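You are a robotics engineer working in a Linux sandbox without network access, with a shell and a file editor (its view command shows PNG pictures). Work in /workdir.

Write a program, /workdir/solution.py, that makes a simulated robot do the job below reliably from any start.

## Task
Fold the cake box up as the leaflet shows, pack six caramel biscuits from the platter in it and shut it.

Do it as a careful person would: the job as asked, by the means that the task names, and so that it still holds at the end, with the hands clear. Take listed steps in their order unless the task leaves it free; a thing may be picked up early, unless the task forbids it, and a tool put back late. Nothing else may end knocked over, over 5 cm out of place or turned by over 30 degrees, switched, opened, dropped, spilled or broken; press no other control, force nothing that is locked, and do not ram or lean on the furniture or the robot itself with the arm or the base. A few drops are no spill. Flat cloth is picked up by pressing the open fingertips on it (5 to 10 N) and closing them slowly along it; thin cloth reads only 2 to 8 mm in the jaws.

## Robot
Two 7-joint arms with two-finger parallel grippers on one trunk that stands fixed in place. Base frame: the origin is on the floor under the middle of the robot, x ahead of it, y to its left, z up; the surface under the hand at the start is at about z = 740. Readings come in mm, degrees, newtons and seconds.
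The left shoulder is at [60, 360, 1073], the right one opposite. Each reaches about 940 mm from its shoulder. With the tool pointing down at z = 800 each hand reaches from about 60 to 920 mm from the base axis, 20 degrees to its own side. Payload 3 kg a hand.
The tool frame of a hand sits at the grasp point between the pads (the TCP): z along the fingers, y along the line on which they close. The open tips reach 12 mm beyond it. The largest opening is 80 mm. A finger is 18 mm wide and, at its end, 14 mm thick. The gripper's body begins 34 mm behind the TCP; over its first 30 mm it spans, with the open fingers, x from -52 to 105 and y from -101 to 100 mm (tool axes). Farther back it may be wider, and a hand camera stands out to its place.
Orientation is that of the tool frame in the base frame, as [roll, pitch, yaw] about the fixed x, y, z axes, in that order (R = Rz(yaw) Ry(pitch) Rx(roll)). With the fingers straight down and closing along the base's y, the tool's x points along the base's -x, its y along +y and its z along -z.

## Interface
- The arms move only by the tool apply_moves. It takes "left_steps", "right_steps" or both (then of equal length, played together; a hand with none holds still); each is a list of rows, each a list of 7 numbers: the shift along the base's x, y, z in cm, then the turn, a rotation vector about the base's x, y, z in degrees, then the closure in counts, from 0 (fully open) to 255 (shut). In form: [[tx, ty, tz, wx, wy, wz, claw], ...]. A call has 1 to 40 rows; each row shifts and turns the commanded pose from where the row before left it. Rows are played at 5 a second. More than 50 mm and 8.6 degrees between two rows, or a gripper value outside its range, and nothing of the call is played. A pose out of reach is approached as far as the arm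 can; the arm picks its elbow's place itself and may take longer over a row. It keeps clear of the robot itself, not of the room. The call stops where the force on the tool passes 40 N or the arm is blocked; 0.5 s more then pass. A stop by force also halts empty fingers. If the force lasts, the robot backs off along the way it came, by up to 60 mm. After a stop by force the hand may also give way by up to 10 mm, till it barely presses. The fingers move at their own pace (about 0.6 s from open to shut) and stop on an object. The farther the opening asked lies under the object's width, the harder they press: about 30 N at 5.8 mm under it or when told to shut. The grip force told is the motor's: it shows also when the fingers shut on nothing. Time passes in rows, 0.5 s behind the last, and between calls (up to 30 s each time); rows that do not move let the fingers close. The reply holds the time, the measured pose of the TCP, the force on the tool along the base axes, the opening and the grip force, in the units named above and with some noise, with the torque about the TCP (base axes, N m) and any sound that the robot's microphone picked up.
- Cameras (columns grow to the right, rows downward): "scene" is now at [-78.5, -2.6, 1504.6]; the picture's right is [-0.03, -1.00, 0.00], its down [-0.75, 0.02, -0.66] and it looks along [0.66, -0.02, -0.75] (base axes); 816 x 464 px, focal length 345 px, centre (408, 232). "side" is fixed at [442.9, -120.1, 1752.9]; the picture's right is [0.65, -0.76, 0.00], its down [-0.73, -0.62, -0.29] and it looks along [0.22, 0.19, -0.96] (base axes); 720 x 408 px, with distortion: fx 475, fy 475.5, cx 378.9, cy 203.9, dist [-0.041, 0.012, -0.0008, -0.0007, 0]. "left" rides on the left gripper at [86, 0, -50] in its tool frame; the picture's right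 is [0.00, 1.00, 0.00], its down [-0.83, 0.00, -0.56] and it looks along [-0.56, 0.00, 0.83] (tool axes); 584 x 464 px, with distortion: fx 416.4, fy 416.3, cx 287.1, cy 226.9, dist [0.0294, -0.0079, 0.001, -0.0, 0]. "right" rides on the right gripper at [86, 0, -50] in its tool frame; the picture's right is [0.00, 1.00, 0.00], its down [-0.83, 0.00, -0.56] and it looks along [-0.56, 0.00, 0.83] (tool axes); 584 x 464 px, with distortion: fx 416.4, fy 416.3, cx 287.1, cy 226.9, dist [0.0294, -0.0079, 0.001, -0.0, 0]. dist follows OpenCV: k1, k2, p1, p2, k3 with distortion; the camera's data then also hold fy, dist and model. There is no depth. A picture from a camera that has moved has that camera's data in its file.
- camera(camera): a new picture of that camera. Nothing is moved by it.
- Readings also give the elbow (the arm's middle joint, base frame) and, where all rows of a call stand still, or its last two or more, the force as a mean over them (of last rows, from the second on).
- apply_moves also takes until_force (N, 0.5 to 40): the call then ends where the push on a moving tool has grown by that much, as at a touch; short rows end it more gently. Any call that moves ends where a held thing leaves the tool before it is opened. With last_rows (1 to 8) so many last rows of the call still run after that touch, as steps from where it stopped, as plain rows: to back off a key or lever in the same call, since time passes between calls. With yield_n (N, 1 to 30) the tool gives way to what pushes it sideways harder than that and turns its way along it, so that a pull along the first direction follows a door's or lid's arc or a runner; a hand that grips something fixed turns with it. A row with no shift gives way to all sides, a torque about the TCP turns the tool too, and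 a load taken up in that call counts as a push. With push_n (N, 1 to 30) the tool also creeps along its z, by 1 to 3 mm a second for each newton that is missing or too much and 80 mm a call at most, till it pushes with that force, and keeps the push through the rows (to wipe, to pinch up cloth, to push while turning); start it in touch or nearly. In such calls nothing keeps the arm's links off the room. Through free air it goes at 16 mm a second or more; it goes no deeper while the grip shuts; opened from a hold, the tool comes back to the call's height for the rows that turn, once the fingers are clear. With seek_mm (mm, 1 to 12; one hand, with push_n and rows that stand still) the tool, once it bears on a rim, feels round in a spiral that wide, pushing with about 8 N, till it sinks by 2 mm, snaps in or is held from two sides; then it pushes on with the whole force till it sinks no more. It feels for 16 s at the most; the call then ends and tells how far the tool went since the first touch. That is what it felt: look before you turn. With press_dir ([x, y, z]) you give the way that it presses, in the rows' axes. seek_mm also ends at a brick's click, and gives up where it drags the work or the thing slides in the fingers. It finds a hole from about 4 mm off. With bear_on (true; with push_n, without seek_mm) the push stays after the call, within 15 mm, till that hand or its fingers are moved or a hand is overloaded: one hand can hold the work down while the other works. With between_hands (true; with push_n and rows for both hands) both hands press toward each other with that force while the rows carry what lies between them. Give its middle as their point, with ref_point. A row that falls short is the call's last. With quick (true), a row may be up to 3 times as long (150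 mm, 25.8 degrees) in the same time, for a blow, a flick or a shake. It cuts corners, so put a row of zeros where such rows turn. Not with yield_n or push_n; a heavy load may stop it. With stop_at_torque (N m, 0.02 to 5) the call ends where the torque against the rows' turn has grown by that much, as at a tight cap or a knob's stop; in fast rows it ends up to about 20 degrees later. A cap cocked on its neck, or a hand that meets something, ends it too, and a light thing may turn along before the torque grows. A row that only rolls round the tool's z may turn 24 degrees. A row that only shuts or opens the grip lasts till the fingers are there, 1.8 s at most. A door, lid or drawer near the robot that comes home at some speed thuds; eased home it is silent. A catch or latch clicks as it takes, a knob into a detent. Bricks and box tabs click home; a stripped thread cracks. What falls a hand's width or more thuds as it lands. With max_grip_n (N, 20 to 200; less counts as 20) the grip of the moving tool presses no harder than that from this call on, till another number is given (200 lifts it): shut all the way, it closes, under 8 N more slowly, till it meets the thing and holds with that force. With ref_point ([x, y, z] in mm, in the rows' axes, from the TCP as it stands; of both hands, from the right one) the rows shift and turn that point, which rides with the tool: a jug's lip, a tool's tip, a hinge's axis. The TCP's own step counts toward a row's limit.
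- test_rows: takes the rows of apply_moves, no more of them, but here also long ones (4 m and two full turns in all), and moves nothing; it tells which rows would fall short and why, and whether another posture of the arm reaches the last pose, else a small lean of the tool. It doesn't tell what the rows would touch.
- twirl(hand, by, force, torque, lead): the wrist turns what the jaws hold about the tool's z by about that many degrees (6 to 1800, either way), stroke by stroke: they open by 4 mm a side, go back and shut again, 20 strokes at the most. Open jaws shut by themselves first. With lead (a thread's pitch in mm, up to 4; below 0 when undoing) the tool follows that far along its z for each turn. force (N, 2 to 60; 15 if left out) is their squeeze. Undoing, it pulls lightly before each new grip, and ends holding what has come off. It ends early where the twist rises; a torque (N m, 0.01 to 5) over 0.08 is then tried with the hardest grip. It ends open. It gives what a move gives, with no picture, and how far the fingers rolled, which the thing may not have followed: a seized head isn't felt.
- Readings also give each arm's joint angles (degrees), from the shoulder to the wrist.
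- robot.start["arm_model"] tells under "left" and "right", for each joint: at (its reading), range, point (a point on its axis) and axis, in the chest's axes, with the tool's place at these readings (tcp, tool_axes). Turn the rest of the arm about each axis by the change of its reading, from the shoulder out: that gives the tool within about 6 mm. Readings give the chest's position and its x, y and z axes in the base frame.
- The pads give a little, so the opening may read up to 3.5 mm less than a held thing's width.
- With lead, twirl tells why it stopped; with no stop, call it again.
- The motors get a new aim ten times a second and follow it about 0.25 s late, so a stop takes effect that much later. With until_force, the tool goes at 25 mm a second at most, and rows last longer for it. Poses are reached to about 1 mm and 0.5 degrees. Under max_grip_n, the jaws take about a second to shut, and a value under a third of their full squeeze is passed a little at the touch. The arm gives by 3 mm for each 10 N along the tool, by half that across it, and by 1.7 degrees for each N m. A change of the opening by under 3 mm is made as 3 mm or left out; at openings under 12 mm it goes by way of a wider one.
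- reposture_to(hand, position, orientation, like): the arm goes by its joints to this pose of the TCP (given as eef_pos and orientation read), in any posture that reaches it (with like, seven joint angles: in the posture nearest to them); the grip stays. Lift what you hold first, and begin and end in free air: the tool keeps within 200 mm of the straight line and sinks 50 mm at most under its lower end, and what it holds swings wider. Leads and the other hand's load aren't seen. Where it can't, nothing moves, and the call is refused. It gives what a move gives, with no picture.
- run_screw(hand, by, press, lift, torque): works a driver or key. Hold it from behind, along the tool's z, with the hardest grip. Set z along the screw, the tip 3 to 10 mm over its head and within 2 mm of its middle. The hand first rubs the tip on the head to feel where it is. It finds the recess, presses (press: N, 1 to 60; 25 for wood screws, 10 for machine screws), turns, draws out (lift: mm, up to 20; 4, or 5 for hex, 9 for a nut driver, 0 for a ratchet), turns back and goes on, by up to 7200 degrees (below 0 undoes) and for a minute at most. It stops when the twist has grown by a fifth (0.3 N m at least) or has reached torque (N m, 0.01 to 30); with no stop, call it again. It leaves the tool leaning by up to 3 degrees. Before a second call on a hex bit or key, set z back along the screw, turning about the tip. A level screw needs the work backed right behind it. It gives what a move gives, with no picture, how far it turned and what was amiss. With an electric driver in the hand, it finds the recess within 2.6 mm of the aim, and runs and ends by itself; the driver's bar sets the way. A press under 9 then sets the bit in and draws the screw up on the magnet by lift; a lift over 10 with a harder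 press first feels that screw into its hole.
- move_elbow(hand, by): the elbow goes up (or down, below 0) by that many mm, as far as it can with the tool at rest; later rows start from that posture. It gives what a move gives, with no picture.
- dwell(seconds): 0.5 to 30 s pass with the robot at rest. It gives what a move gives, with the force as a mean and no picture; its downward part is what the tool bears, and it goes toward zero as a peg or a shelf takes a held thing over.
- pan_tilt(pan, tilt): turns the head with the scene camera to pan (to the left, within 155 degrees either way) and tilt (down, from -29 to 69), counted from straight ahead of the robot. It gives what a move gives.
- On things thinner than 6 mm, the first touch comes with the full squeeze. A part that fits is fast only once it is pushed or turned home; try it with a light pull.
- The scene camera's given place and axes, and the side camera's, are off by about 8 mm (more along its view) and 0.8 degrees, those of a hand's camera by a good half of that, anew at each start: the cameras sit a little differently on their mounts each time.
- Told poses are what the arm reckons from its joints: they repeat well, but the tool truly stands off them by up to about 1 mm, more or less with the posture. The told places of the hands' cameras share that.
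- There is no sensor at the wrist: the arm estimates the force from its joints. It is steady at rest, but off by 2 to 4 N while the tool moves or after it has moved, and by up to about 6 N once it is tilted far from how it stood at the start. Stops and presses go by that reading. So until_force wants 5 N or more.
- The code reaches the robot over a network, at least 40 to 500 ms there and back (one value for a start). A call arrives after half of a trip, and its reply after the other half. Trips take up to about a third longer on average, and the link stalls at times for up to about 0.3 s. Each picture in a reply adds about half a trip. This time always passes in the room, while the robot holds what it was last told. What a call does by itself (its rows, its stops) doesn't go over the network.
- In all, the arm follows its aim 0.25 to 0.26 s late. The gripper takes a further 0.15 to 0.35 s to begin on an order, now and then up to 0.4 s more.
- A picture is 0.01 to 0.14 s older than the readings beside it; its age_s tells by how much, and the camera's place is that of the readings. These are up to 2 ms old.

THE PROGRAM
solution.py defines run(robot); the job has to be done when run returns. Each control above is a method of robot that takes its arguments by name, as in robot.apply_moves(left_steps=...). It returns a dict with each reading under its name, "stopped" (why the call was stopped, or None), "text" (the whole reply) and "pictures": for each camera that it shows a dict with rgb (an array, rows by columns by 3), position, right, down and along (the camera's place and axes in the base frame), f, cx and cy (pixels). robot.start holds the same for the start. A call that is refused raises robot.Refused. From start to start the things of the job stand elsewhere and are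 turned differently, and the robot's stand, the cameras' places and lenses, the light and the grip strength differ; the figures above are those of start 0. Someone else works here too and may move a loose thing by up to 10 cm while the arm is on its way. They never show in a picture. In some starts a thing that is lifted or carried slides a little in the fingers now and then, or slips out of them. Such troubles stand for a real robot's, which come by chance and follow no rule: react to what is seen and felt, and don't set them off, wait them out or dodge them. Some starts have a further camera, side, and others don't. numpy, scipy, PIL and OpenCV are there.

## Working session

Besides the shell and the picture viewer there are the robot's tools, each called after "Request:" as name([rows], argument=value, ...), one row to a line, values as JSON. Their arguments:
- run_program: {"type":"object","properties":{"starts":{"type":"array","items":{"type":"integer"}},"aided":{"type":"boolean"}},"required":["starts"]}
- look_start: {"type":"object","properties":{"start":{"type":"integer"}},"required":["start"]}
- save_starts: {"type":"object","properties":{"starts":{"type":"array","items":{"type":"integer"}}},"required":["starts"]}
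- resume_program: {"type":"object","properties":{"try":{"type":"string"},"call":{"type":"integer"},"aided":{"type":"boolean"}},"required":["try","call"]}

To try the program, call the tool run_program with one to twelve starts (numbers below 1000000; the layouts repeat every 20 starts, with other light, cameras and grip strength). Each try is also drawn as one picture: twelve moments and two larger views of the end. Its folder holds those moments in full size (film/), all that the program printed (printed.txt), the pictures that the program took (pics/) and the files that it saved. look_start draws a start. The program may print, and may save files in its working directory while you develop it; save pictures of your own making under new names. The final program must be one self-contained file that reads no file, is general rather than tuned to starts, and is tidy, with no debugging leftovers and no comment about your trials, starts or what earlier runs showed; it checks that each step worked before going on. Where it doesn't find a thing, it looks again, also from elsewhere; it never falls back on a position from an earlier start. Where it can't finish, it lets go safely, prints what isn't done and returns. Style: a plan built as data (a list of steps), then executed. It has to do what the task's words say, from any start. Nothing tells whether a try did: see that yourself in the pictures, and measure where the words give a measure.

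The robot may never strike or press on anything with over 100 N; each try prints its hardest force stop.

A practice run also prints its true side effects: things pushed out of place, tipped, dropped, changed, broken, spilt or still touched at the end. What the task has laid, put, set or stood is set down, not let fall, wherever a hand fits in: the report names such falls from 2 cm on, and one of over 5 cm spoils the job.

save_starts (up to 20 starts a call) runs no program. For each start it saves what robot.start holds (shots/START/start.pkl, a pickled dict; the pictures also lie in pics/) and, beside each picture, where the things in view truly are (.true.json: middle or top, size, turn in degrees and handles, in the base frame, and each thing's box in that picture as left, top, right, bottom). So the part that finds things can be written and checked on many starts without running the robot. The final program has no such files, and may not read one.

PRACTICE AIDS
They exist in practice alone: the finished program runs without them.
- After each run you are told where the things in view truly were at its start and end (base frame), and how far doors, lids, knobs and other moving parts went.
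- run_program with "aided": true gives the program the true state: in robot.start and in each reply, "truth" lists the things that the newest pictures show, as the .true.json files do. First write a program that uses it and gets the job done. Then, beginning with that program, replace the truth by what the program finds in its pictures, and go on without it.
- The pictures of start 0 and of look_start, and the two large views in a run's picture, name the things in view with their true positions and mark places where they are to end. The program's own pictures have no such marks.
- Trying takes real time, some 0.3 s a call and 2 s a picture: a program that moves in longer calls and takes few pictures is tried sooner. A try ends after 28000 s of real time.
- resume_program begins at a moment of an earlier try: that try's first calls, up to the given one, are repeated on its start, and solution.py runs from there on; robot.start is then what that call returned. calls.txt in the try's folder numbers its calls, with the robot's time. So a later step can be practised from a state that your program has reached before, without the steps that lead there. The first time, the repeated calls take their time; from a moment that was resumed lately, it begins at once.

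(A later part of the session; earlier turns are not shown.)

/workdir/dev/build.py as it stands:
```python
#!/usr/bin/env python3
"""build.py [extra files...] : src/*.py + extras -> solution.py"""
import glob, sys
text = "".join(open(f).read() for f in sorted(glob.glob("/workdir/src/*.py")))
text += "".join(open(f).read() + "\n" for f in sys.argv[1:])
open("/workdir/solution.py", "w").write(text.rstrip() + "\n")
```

```bash
cd /workdir; cat src/3a_blank.py src/3b_vision.py | head -c 29000
```

```text
# --------------------------------------------------------------------------
# The blank
# --------------------------------------------------------------------------

CARD = 3.0          # thickness
HINGE = CARD / 2    # height of the creases while the blank lies flat
SIDE = 89.4         # X of the side walls' creases
WALL = 94.6         # Y of the front and back walls' creases
HEIGHT = 51.0       # of the lid's crease once the back wall stands
LID = 177.4         # the lid's length
LID_SIDE = 84.5     # X of the wings' creases
LID_END = 321.5     # Y of the tuck flap's crease in the flat blank

# A panel is convex. It points `out` from its parent, and its crease lies `crease` mm out that way.
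Panel = namedtuple("Panel", "parent out crease outline")


def cut_panels():
    def strip(half, first, last, last_half=None):
        return vec((-half, first), (half, first), (last_half or half, last), (-(last_half or half), last))

    panels = {
        "base": Panel(None, EY, 0, strip(SIDE, -WALL, WALL)),
        "front wall": Panel("base", -EY, WALL, strip(90, -WALL, -143.4)),
        "wall top": Panel("front wall", -EY, 143.4, strip(86, -143.4, -150.4)),
        "inner wall": Panel("wall top", -EY, 150.4, strip(86, -150.4, -196.9, 83)),
        "back wall": Panel("base", EY, WALL, strip(88.5, WALL, LID_END - LID)),
        "lid": Panel("back wall", EY, LID_END - LID, strip(85.5, LID_END - LID, LID_END)),
        "tuck flap": Panel("lid", EY, LID_END, strip(79.3, LID_END, 361.9, 67.9)),
    }
    wall = vec((SIDE, -91), (137.3, -91), (137.3, 91), (SIDE, 91))
    wing = vec((LID_SIDE, 149.5), (98, 154.5), (108, 165), (117, 178.5), (124.8, 194), (124.8, 299.2),
               (LID_SIDE, 314.6))
    for side, name in ((NEAR, "near"), (FAR, "far")):
        panels[name + " side"] = Panel("base", side * EX, SIDE, wall * (side, 1))
        panels[name + " wing"] = Panel("lid", side * EX, LID_SIDE, wing * (side, 1))
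        panels[name + " tab"] = Panel("inner wall", -EY, 196.9, strip(17, -196.9, -199.8) + (side * 49, 0))
        for end, ear, tip in ((FRONT, " front ear", 150.9), (BACK, " back ear", 146.6)):
            outline = vec((91.5, 91), (135.5, 91), (135.5, tip - 20), (125.5, tip), (91.5, tip))
            panels[name + ear] = Panel(name + " side", end * EY, 91, outline * (side, end))
    return panels


def survey_panels(panels, spacing=6.0):
    """The planes that bound each panel, and points on its rim (panel, place, way along, way out)."""
    faces, rim = [], []
    for index, panel in enumerate(panels.values()):
        corners = np.column_stack([panel.outline, np.full(len(panel.outline), HINGE)])
        planes = [(*EZ, CARD), (*-EZ, 0)]
        for first, last in zip(corners, np.roll(corners, -1, 0)):
            along, count = unit(last - first), max(1, round(np.linalg.norm(last - first) / spacing))
            out = np.cross(along, EZ) * np.sign(np.cross(along, EZ) @ (first - corners.mean(0)))
            planes.append((*out, out @ first))
            rim += [(index, *(first + (last - first) * (step + 0.5) / count), *along, *out) for step in range(count)]
        faces.append((planes * 2)[:9])
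    return np.array(faces), np.array(rim)


class Box:
    """The panels of the box, at some place and with their creases at some angles."""

    PANELS = cut_panels()
    NAMES = list(PANELS)
    CREASES = [name for name in NAMES[1:] if not name.endswith("tab")]
    faces, rim = survey_panels(PANELS)
    owners = rim[:, 0].astype(int)
    hinges = np.array([panel.out * panel.crease + HINGE * EZ for panel in PANELS.values()])
    axles = np.array([np.cross(panel.out, EZ) for panel in PANELS.values()])

    def __init__(self, place, folds):
        self.place, self.folds = Place(*place), dict(folds)
        self.axes = turn(self.axles * vec(*(folds.get(name, 0) for name in self.NAMES))[:, None])
        self.origins = self.hinges - np.einsum("pij,pj->pi", self.axes, self.hinges)
        self.axes[0], self.origins[0] = self.place.axes, self.place.origin
        for index, name in enumerate(self.NAMES[1:], 1):
            parent = self.NAMES.index(self.PANELS[name].parent)
            self.origins[index] = self.origins[parent] + self.axes[parent] @ self.origins[index]
            self.axes[index] = self.axes[parent] @ self.axes[index]
        self.points = self.origins[self.owners] + self.turned(self.rim[:, 1:4])

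    @property
    def gape(self):
        return 180 - self.folds["back wall"] - self.folds["lid"]

    def turned(self, vectors):
        return np.einsum("nij,nj->ni", self.axes[self.owners], vectors)

    def depth(self, eye, points):
        """How far beyond each point its ray from the eye first meets the card (inf if never)."""
        normals = np.einsum("pij,pkj->pki", self.axes, self.faces[..., :3])
        room = self.faces[..., 3] - np.einsum("pki,pi->pk", normals, eye - self.origins)
        closing = (normals @ unit(points - eye).T + 1e-9).astype(np.float32)
        length = room[..., None].astype(np.float32) / closing
        enter, leave = np.where(closing < 0, length, 0).max(1), np.where(closing > 0, length, np.inf).min(1)
        return np.where(enter < leave, enter, np.inf).min(0) - np.linalg.norm(points - eye, axis=1)

    def edges(self, eye):
        """The panels' rims as the eye sees them: points, outward ways, and the gap to what lies behind."""
        out = unit(np.cross(self.turned(self.rim[:, 4:7]), self.points - eye))
        out *= np.sign((out * self.turned(self.rim[:, 7:])).sum(1))[:, None]
        normals = self.axes[self.owners, :, 2]
        points = self.points + normals * (CARD / 2 * np.sign((normals * out).sum(1)))[:, None]
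        return points, out, np.minimum(self.depth(eye, points + 0.7 * out), self.depth(eye, points + 4 * out))


# --------------------------------------------------------------------------
# The biscuits
# --------------------------------------------------------------------------

PLATTER = 8.0       # height of the platter's top
BISCUIT = 44.5      # a biscuit's width
MIDDLE = 10.0       # height of its middle
RIM = 7.0           # the rims of its two halves lie this far over and under the middle
SPOTS = np.array([(x, y) for y in (55, 5, -45) for x in (34, -34)], float)
CIRCLE = np.array([(cos(angle), sin(angle), 0) for angle in range(0, 360, 10)])

Biscuit = namedtuple("Biscuit", "middle tilt")      # the tilt is a level rotation vector


def sag(tilts):
    """How much lower a biscuit reaches for being tilted."""
    angles = np.radians(np.linalg.norm(tilts, axis=-1))
    return 20 * np.sin(angles) + RIM * (np.cos(angles) - 1)


def distances(points, others):
    """From each point to the nearest of some others, as seen from above."""
    return np.linalg.norm(points[..., None, :2] - others[:, :2], axis=-1).min(-1, initial=np.inf)


def beyond_walls(points):
    """How far points lie beyond the inner faces of the tray's walls; negative inside it."""
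    return (np.abs(points[..., :2]) - (SIDE - CARD / 2, WALL - 3 * CARD)).max(-1)


# --------------------------------------------------------------------------
# Seeing
# --------------------------------------------------------------------------

CAMERAS = (*HANDS, "scene")
SMALL_TURNS = np.arange(-21, 22, 3.0)


class Shot:
    """A picture. Its layers are looked up at points of the room, and are NaN where it shows nothing."""

    def __init__(self, picture, camera, opening=None, blue=None):
        self.camera = camera
        self.told_eye = vec(*picture["position"])
        self.told_axes = np.column_stack([picture[name] for name in ("right", "down", "along")])
        self.focal, self.centre = vec(picture["f"], picture.get("fy", picture["f"])), vec(picture["cx"], picture["cy"])
        self.lens = picture.get("dist", np.zeros(5))
        self.mount(np.zeros(6))
        logs = np.log(cv2.GaussianBlur(np.asarray(picture["rgb"], np.float32), (0, 0), 0.8) + 5)
        if opening is not None:
            rows, columns = np.indices(logs.shape[:2])
            logs[(rows > self.centre[1] + 112) & (np.abs(columns - self.centre[0]) > 2.1 * opening - 18)] = np.nan
        warmth = logs[..., 0] - logs[..., 2]
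        self.blue = np.nanpercentile(warmth, 4) if blue is None else blue
        self.light, self.warmth = logs[..., :2].mean(2), warmth - self.blue      # warmth: 0 on the table, 0.8 on card
        self.pale = self.light + 2 * np.minimum(self.warmth, 0.4)    # a biscuit outshines card, platter and table
        self.card = np.clip((self.warmth - 0.65) / 0.15, -1, 1)

    def mount(self, error):
        """Allow for the camera's sitting off its told place, by a shift and a turn in its own axes."""
        self.eye, self.axes = self.told_eye + self.told_axes @ error[:3], self.told_axes @ turn(error[3:])

    def pixel_size(self, points):
        return np.abs((points - self.eye) @ self.axes[:, 2]) / self.focal[0]

    def pixels(self, points):
        x, y, z = np.moveaxis((points - self.eye) @ self.axes, -1, 0)
        x, y = (np.clip(value / np.maximum(z, 1), -2, 2) for value in (x, y))
        (k1, k2, p1, p2, k3), r2 = self.lens, x * x + y * y
        gain = 1 + r2 * (k1 + r2 * (k2 + r2 * k3)) + 2 * (p1 * y + p2 * x)
        return np.stack([x * gain + p2 * r2, y * gain + p1 * r2], -1) * self.focal + self.centre

    def look(self, layer, points):
        columns, rows = np.moveaxis(self.pixels(points), -1, 0)
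        return map_coordinates(layer, [rows, columns], order=1, cval=np.nan)

    def across(self, layer, points, out, offsets):
        """A layer's profiles across edges, at offsets given in pixels."""
        steps = out * self.pixel_size(points)[:, None]
        return self.look(layer, points[:, None] + steps[:, None] * np.asarray(offsets, float)[:, None])


def table_grid(centre, half, step, height=0.0):
    span = np.arange(-half, half + 0.01, step)
    return vec(*centre[:2], TABLE + height) + span[:, None, None] * EX + span[None, :, None] * EY


def search_box(shots, box, reach, yaws):
    """The box's likeliest place within reach: card inside its outline, and none outside."""
    step, half = 5.0, 450
    plans = [np.nan_to_num(shot.look(shot.card, table_grid(box.place, half + reach, step))).astype(np.float32)
             for shot in shots]
    best = (-np.inf, None)
    for yaw in box.place.yaw + yaws:
        score, turned = 0, Box(box.place._replace(yaw=yaw), box.folds)
        for shot, plan in zip(shots, plans):
            points, out, gap = turned.edges(shot.eye)
            stencil = np.zeros((round(2 * half / step) + 1,) * 2, np.float32)
            for offset in (-14, -6, 6, 14):
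                rays = (points + offset * out)[np.isinf(gap)] - shot.eye
                cells = shot.eye + rays * (TABLE - shot.eye[2]) / np.minimum(rays[:, 2:], -1) - box.place.origin
                cells = np.round((cells[:, :2] + half) / step).astype(int)
                np.add.at(stencil, tuple(cells[((cells >= 0) & (cells < len(stencil))).all(1)].T), -np.sign(offset))
            score = score + cv2.matchTemplate(plan, stencil, cv2.TM_CCORR)
        if score.max() > best[0]:
            x, y = step * vec(*np.unravel_index(score.argmax(), score.shape)) - reach + box.place[:2]
            best = (score.max(), Box((x, y, yaw), box.folds))
    return best[1]


def match_outline(shot, box, reach):
    """Where the box's outline really runs: for each of its points in view, how many pixels farther out."""
    points, out, gap = box.edges(shot.eye)
    offsets = np.arange(-reach - 2, reach + 2.1, 0.5)
    profiles = shot.across(shot.warmth, points, out, offsets)
    seen = np.flatnonzero(np.isinf(gap) & np.isfinite(profiles).all(1))
    profiles = np.minimum(profiles[seen], 0.95)
    falls = (profiles[:, :-8] - profiles[:, 8:]) * (profiles[:, :-8] > 0.6)
    peak = falls.max(1, keepdims=True, initial=0)
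    near_peak = np.abs(np.arange(falls.shape[1]) - falls.argmax(1)[:, None]) <= 4
    weights = np.maximum(0, falls - 0.7 * peak) * near_peak + 1e-9
    found = np.where(peak[:, 0] > 0.15, weights @ offsets[4:-4] / weights.sum(1), np.nan)
    return seen, points[seen], out[seen], found


def fit_box(shots, box, mounts, loose=(), calibrate=False):
    """Refine the box's place, some of its folds and, on request, the cameras' mounts.

    Also tells what share of its outline was found where it belongs."""
    def unpack(values):
        if calibrate:
            mounts.update(zip(CAMERAS, values[-18:].reshape(3, 6)))
        for shot in shots:
            shot.mount(mounts[shot.camera])
        return Box(values[:3], {**box.folds, **dict(zip(loose, values[3:]))})

    def misfit(values):
        points = unpack(values).points
        return np.concatenate([((points[seen] + lift - shot.eye) @ shot.axes * planes).sum(1)
                               for shot, (seen, lift, planes) in zip(shots, matches)])

    prior = vec(*box.place, *(box.folds[name] for name in loose), *[0] * 18 * calibrate)
    spread = vec(30, 30, 10, *[5] * len(loose), *[6, 6, 6, 0.6, 0.6, 0.6] * 3 * calibrate)
    values = prior.copy()
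    for reach in (16, 10, 5, 3):
        now, matches = unpack(values), []
        for shot in shots:
            seen, points, out, found = match_outline(shot, now, reach)
            size = shot.pixel_size(points)
            rays = unit(points + out * (found * size)[:, None] - shot.eye)
            planes = (out - rays * (rays * out).sum(1)[:, None]) / size[:, None] @ shot.axes
            matches.append([part[np.isfinite(found)] for part in (seen, points - now.points[seen], planes)])
        errors = misfit(values)
        slopes = np.column_stack([(misfit(values + 0.01 * nudge) - errors) / 0.01 for nudge in np.eye(len(values))])
        change = np.zeros(len(values))
        for _ in range(6):
            weights = 0.25 / (1 + ((errors + slopes @ change) / (reach / 3)) ** 2)
            change = -np.linalg.solve(slopes.T * weights @ slopes + np.diag(spread ** -2),
                                      slopes.T * weights @ errors + (values - prior) / spread ** 2)
        values = values + change
    box = unpack(values)
    found = np.concatenate([match_outline(shot, box, 4)[3] for shot in shots])
    return box, (np.abs(found) < 2).sum() / max(len(found), 60)


def support(shots, box):
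    """How well the pictures bear out the edges that the box would show."""
    total = 0.0
    for shot in shots:
        points, out, gap = box.edges(shot.eye)
        shown = gap > 5
        inside, outside = shot.across(shot.card, points[shown], out[shown], (-4, 3)).T
        contrast = np.ptp(shot.across(shot.light, points[shown], out[shown], (-3, -1.5, 0, 1.5)), axis=1)
        edge = np.where(np.isinf(gap[shown]), (1 - outside) / 2, np.minimum(1, contrast / 0.3))
        total += np.where(inside > -0.5, edge - 0.5, -1)[np.isfinite(inside + outside + contrast)].sum()
    return total


def scan_fold(shots, box, name):
    """The box with one crease at another angle, if the pictures clearly bear that out better."""
    others = [Box(box.place, {**box.folds, name: angle}) for angle in np.arange(0, 121, 2.0)]
    return max([box, *others], key=lambda other: support(shots, other) + 6 * (other is box))


def rim_contrast(inner, outer):
    return np.nan_to_num(np.clip((inner - outer) / 0.3, -1, 1))


def creamy(warmths):
    return (np.abs(warmths - 0.7) < 0.35).mean(0)


def find_discs(shot, centre, reach, bottom, least=0.75):
    """The middles of what looks like biscuits that lie flat at some height, the clearest first."""
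    step, margin = 1.5, 21
    grid = table_grid(centre, reach + margin * step, step, bottom + MIDDLE + RIM)
    pale, warmth, size = shot.look(shot.pale, grid), shot.look(shot.warmth, grid), len(grid) - 2 * margin

    def ring(layer, radius):
        corners = margin + np.round(radius / step * CIRCLE).astype(int)
        return np.array([layer[row:row + size, column:column + size] for row, column, _ in corners])

    score = cv2.GaussianBlur(rim_contrast(ring(pale, 19), ring(pale, 25)).mean(0) * creamy(ring(warmth, 12)), (0, 0), 1)
    peaks = (score == cv2.dilate(score, np.ones((35, 35)))) & (score > least)
    return grid[margin:-margin, margin:-margin][peaks][np.argsort(-score[peaks])] - RIM * EZ


def find_streaks(shot, centre, reach):
    """The middles of broad streaks of caramel, such as a biscuit shows that is seen edge on."""
    grid = table_grid(centre, reach, 1.5, CARD + MIDDLE)
    warmth = np.nan_to_num(shot.look(shot.warmth, grid))
    streaks, count = label((white_tophat(warmth, 9) > 0.3) & (warmth > 1.1))
    return [points.mean(0) for points in (grid[streaks == index + 1] for index in range(count)) if len(points) > 45]


def judge_biscuits(shot, poses, slack):
    """How well a picture shows biscuits (middle and tilt): the rims of both halves, and the caramel between them."""
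    axes, ray = turn(poses[:, 3:] @ (EX, EY)), unit(poses[:, :3] - shot.eye)
    out, up = np.einsum("nij,kj->kni", axes, CIRCLE), axes[..., 2]
    up = -up * np.sign((up * ray).sum(-1, keepdims=True))
    across = unit(up * (out * ray).sum(-1, keepdims=True) - out * (up * ray).sum(-1, keepdims=True))
    ring, flank = poses[:, :3] + 19.6 * out + 2.5 * across, np.clip(-4 * (out * ray).sum(-1) - 0.6, 0, 1)
    upper, lower = (rim_contrast(*(shot.look(shot.pale, ring + height * up + by * across) for by in (-slack, slack)))
                    for height in (RIM, -RIM))
    caramel = np.clip(np.nan_to_num(shot.look(shot.warmth, ring + 2.5 * up) - 1) / 0.3, 0, 1)
    top = creamy(shot.look(shot.warmth, poses[:, :3] + RIM * up + 12 * out))
    sunk = np.maximum(0, TABLE + 0.5 + MIDDLE + sag(poses[:, 3:]) - poses[:, 2])
    side = (flank * (lower + 2 * caramel - 1.2)).sum(0) / np.maximum(flank.sum(0), 8)
    return (upper.mean(0) + 0.3 * side) * top - sunk / 20 - sag(poses[:, 3:]) / 300


def fit_biscuit(shot, guess):
    """The biscuit about there, however it is tilted, and how well the picture bears it out."""
    tilts = [(0, 0)] + [tilt * way[:2] for tilt in (25, 50, 78) for way in CIRCLE[::3]]
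    points, ray = table_grid(guess, 12, 3, guess[2] - TABLE).reshape(-1, 3), unit(guess - shot.eye)
    poses = np.array([[(*point, *tilt) for point in points + sag(tilt) * ray / ray[2]] for tilt in tilts])
    moves = vec(*itertools.product((0, -1, 1), repeat=5)) @ block_diag([EX, EY, 3 * ray], 4 * np.eye(2))
    rounds = [(6, 2, 2.5)] * 2 + [(3, 1, 1.5)] * 3 + [(1, 0.5, 0.9)] * 4 + [(1, 0.25, 0.5)] * 4 + [(1, 0, 0.5)]
    for rivals, stride, slack in rounds:
        scores = judge_biscuits(shot, poses.reshape(-1, 5), max(slack, 1.5 * shot.pixel_size(guess)))
        scores = scores.reshape(len(poses), -1)
        best = np.argsort(-scores.max(1))[:rivals]
        poses = poses[best, scores[best].argmax(1), None] + stride * moves
    pose = poses[0, 0]
    return Biscuit(pose[:3], pose[3:] @ (EX, EY)), judge_biscuits(shot, pose[None], 2)[0]


def find_biscuits(shot, centre, reach, least=0.85):
    """The biscuits near a place, also those that stand, lean or lie on each other. The best has to score `least`."""
    guesses = [guess for bottom in (5, 20) for guess in find_discs(shot, centre, reach, bottom, 0.35)]
    fits = [fit_biscuit(shot, guess) for guess in guesses + find_streaks(shot, centre, reach)]
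    found = []
    for biscuit, score in sorted(fits, key=lambda fit: -fit[1]):
        if score > (0.85 if found else least) and all(math.dist(biscuit.middle, other.middle) > 18 for other in found):
            found.append(biscuit)
    return found


def find_table_edge(shots):
    """A frame on the line where the blue top begins, ahead of the robot; its X points across the table."""
    xs, ys, found = np.arange(280, 540, 0.5), np.arange(-400, 800, 10.0), []
    for shot in shots:
        warmth = shot.look(shot.warmth, TABLE * EZ + xs[:, None] * EX + ys[:, None, None] * EY)
        falls = np.nan_to_num((warmth[:, :-8] - warmth[:, 8:]) * (warmth[:, 8:] < 0.2))
        found += [(xs[row.argmax() + 4], y) for row, y in zip(falls, ys) if row.max() > 0.2]
    x, y = np.reshape(found, (-1, 2)).T
    lines = [np.abs(x - x0 - slope * (y - y0)) < 2 for x0, y0 in found for slope in np.linspace(-0.1, 0.1, 41)]
    on_line = max(lines, key=np.sum, default=[])
    if np.sum(on_line) < 25:
        raise Trouble("the table's edge was not found")
    slope, offset = np.polyfit(y[on_line], x[on_line], 1)
    return Place(offset, 0.0, -bearing((1, slope)))


class Eyes:
    """Keeps track of the table's edge, the box and the biscuits."""

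    def __init__(self, robot, hands):
        self.robot, self.hands = robot, hands
        self.mounts = {camera: np.zeros(6) for camera in CAMERAS}
        self.blues = {}
        self.table = self.box = None
        self.views = []
        self.filled = np.zeros((0, 3))      # the spots on which biscuits have been set down
        self.packed = np.zeros((0, 3))      # the biscuits seen on those
        self.strays = np.zeros((0, 3))      # other biscuits seen in the tray
        self.mislaid = False                # one has been taken, but not set down

    def shot(self, camera, close_up=False):
        """A new picture. A close-up may show no table, so it keeps the colours of the one before."""
        picture = self.robot.camera(camera=camera)["pictures"][camera]
        opening = self.hands.width(camera) if camera in HANDS else None
        shot = Shot(picture, camera, opening, self.blues[camera] if close_up else None)
        shot.mount(self.mounts[camera])
        self.blues[camera] = shot.blue
        return shot

    def settle_on(self, box):
        self.box, self.hands.frame = box, box.place

    def expect(self, folds):
        """Take some creases to be at new angles, till the next survey."""
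        self.box = Box(self.box.place, {**self.box.folds, **folds})

    def seek(self):
        """Look for the box all over the table, with the arms out of the way."""
        folds = self.box.folds if self.box else dict.fromkeys(Box.NAMES, 0.0)
        self.hands.park()
        for pan in (None, 0, 25, -25):
            if pan is not None:
                self.hands.call("pan_tilt", pan=pan, tilt=45)
            shots = [self.shot("scene")]
            box = search_box(shots, Box((600, 100, 0), folds), 400, np.arange(-180, 180, 4.0))
            box, share = fit_box(shots, box, self.mounts)
            if share > 0.45:
                self.settle_on(box)
                return shots[0]
        raise Trouble("the box was not found")

    def face_box(self):
        """Pictures of the box from the left and from the right."""
        place = self.hands.frame
        centre = place.world((0, ramp(abs(place.yaw), [30, 90], [60, 170]), 220))
        self.hands.pose_both({hand: Pose(centre + 205 * side * EY, aim(-90 * side), 80.0)
                              for hand, side in OUTWARD.items()})
        return [self.shot(hand) for hand in HANDS]

    def calibrate(self):
        """Find the flat blank and the table's edge, and from several views how the cameras really sit."""
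        shots = [self.seek()]
        middle = vec(420, self.box.place.world((0, 75, 0))[1], TABLE + 230)
        self.hands.pose_both({hand: Pose(middle + 175 * side * EY, aim(0), 80.0) for hand, side in OUTWARD.items()})
        shots += [self.shot(hand) for hand in HANDS] + self.face_box()
        box = search_box(shots[1:], self.box, 60, np.arange(-6, 7, 2.0))
        box, share = fit_box(shots, box, self.mounts, calibrate=True)
        if share < 0.8:
            self.mounts = {camera: np.zeros(6) for camera in CAMERAS}
            raise Trouble("the views of the blank do not agree")
        self.table = find_table_edge(shots[1:])
        self.settle_on(box)

    def survey(self, expected=(), watched=()):
        """Measure the box anew. Some creases are expected at new angles; the watched ones may be at any."""
        shots = self.face_box()
        box = search_box(shots, Box(self.hands.frame, {**self.box.folds, **dict(expected)}), 120, SMALL_TURNS)
        for names in (watched, Box.CREASES):
            box = fit_box(shots, box, self.mounts)[0]
            for name in names:
                box = scan_fold(shots, box, name)
            loose = [name for name in Box.CREASES if box.folds[name] or name == "back wall"]
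            box, share = fit_box(shots, box, self.mounts, loose)
            if share > 0.8:
                break
        if share < 0.55:
            raise Trouble("the box is not where it was left")
        self.settle_on(box)
        found = box.place.local(find_discs(shots[1], box.place, 110, CARD))
        on_spot = distances(found, self.filled) < 7
        self.views, self.packed, self.strays = shots, found[on_spot], found[~on_spot & (beyond_walls(found) < 0)]

    def confirm(self, cameras):
        """See that nobody has moved the box while the hands were on their way."""
        shots = [self.shot(camera, close_up=True) for camera in cameras]
        other = fit_box(shots, search_box(shots, self.box, 120, SMALL_TURNS), self.mounts)[0]
        moved = np.abs(other.points - self.box.points).max() > 14
        if moved and support(shots, other) > support(shots, self.box) + 15:
            self.hands.frame = other.place
            raise Trouble("the box has been moved")

    def unpacked(self, shots, centre, reach):
        """The middles of the biscuits in some pictures, but for those that are known to be packed."""
        place, middles = self.box.place, []
        for shot in shots:
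            for biscuit in find_biscuits(shot, centre, reach):
                off_ray = np.cross(place.world(self.packed) - shot.eye, unit(biscuit.middle - shot.eye))
                if (np.linalg.norm(off_ray, axis=1) > 12).all():
                    middles.append(biscuit.middle)
        return place.local(np.reshape(middles, (-1, 3)))

    def on_table(self):
        found = self.box.place.local(find_discs(self.shot("scene"), (self.table.x + 250, -150), 400, PLATTER))
        return found[beyond_walls(found) > 0]

    def looks_for_biscuits(self):
        """Ever more thorough looks for biscuits that are still to be packed; those astray in the tray go first."""
        place = self.box.place
        if self.mislaid:
            self.mislaid = False
            yield self.unpacked(self.views, place, 130)
        yield self.strays
        yield self.on_table()
        yield self.unpacked(self.views, place, 200)
        for y, spin in itertools.product((-120, -300, -480), (0, 90)):
            over = vec(self.table.x + 150, y, TABLE + 240)
            self.hands.fly("right", place.local_pose(Pose(over, aim(spin), 80.0)))
            yield self.unpacked([self.shot("right")], over + 100 * turn(spin * EZ) @ EX, 240)
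            yield self.on_table()

    def next_biscuit(self):
        for found in self.looks_for_biscuits():
            if len(found):
                return Biscuit(min(found, key=lambda middle: math.hypot(*middle[:2]) - 5 * middle[2]), np.zeros(3))
        raise Trouble("no further biscuit was found")

    def biscuit_below(self, guess):
        """From the right hand's camera: the topmost biscuit about there, and the middles of its neighbours."""
        place, shot = self.box.place, self.shot("right", close_up=True)
        found = find_biscuits(shot, place.world(guess), 48, 0.7)
        found = [Biscuit(place.local(middle), tilt @ place.axes) for middle, tilt in found]
        found = [other for other in found if (np.linalg.norm(self.packed - other.middle, axis=1) > 15).all()]
        if not found:
            raise Trouble("the biscuit is not where it was seen")
        biscuit = min(found, key=lambda other: math.dist(other.middle[:2], guess[:2]) - 3.5 * other.middle[2])
        bottom = CARD if beyond_walls(guess) < 0 else PLATTER
        others = np.vstack([place.local(find_discs(shot, place.world(guess), 110, bottom, 0.55)), self.packed])
        return biscuit, others[distances(others, biscuit.middle[None]) > 25]
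```

```bash
cd /workdir; cat src/3a_blank.py src/3b_vision.py | tail -c +29001; python3 dev/build.py; python3 dev/lint.py; python3 dev/build.py dev/shim.py
```

```text
(no output)
```

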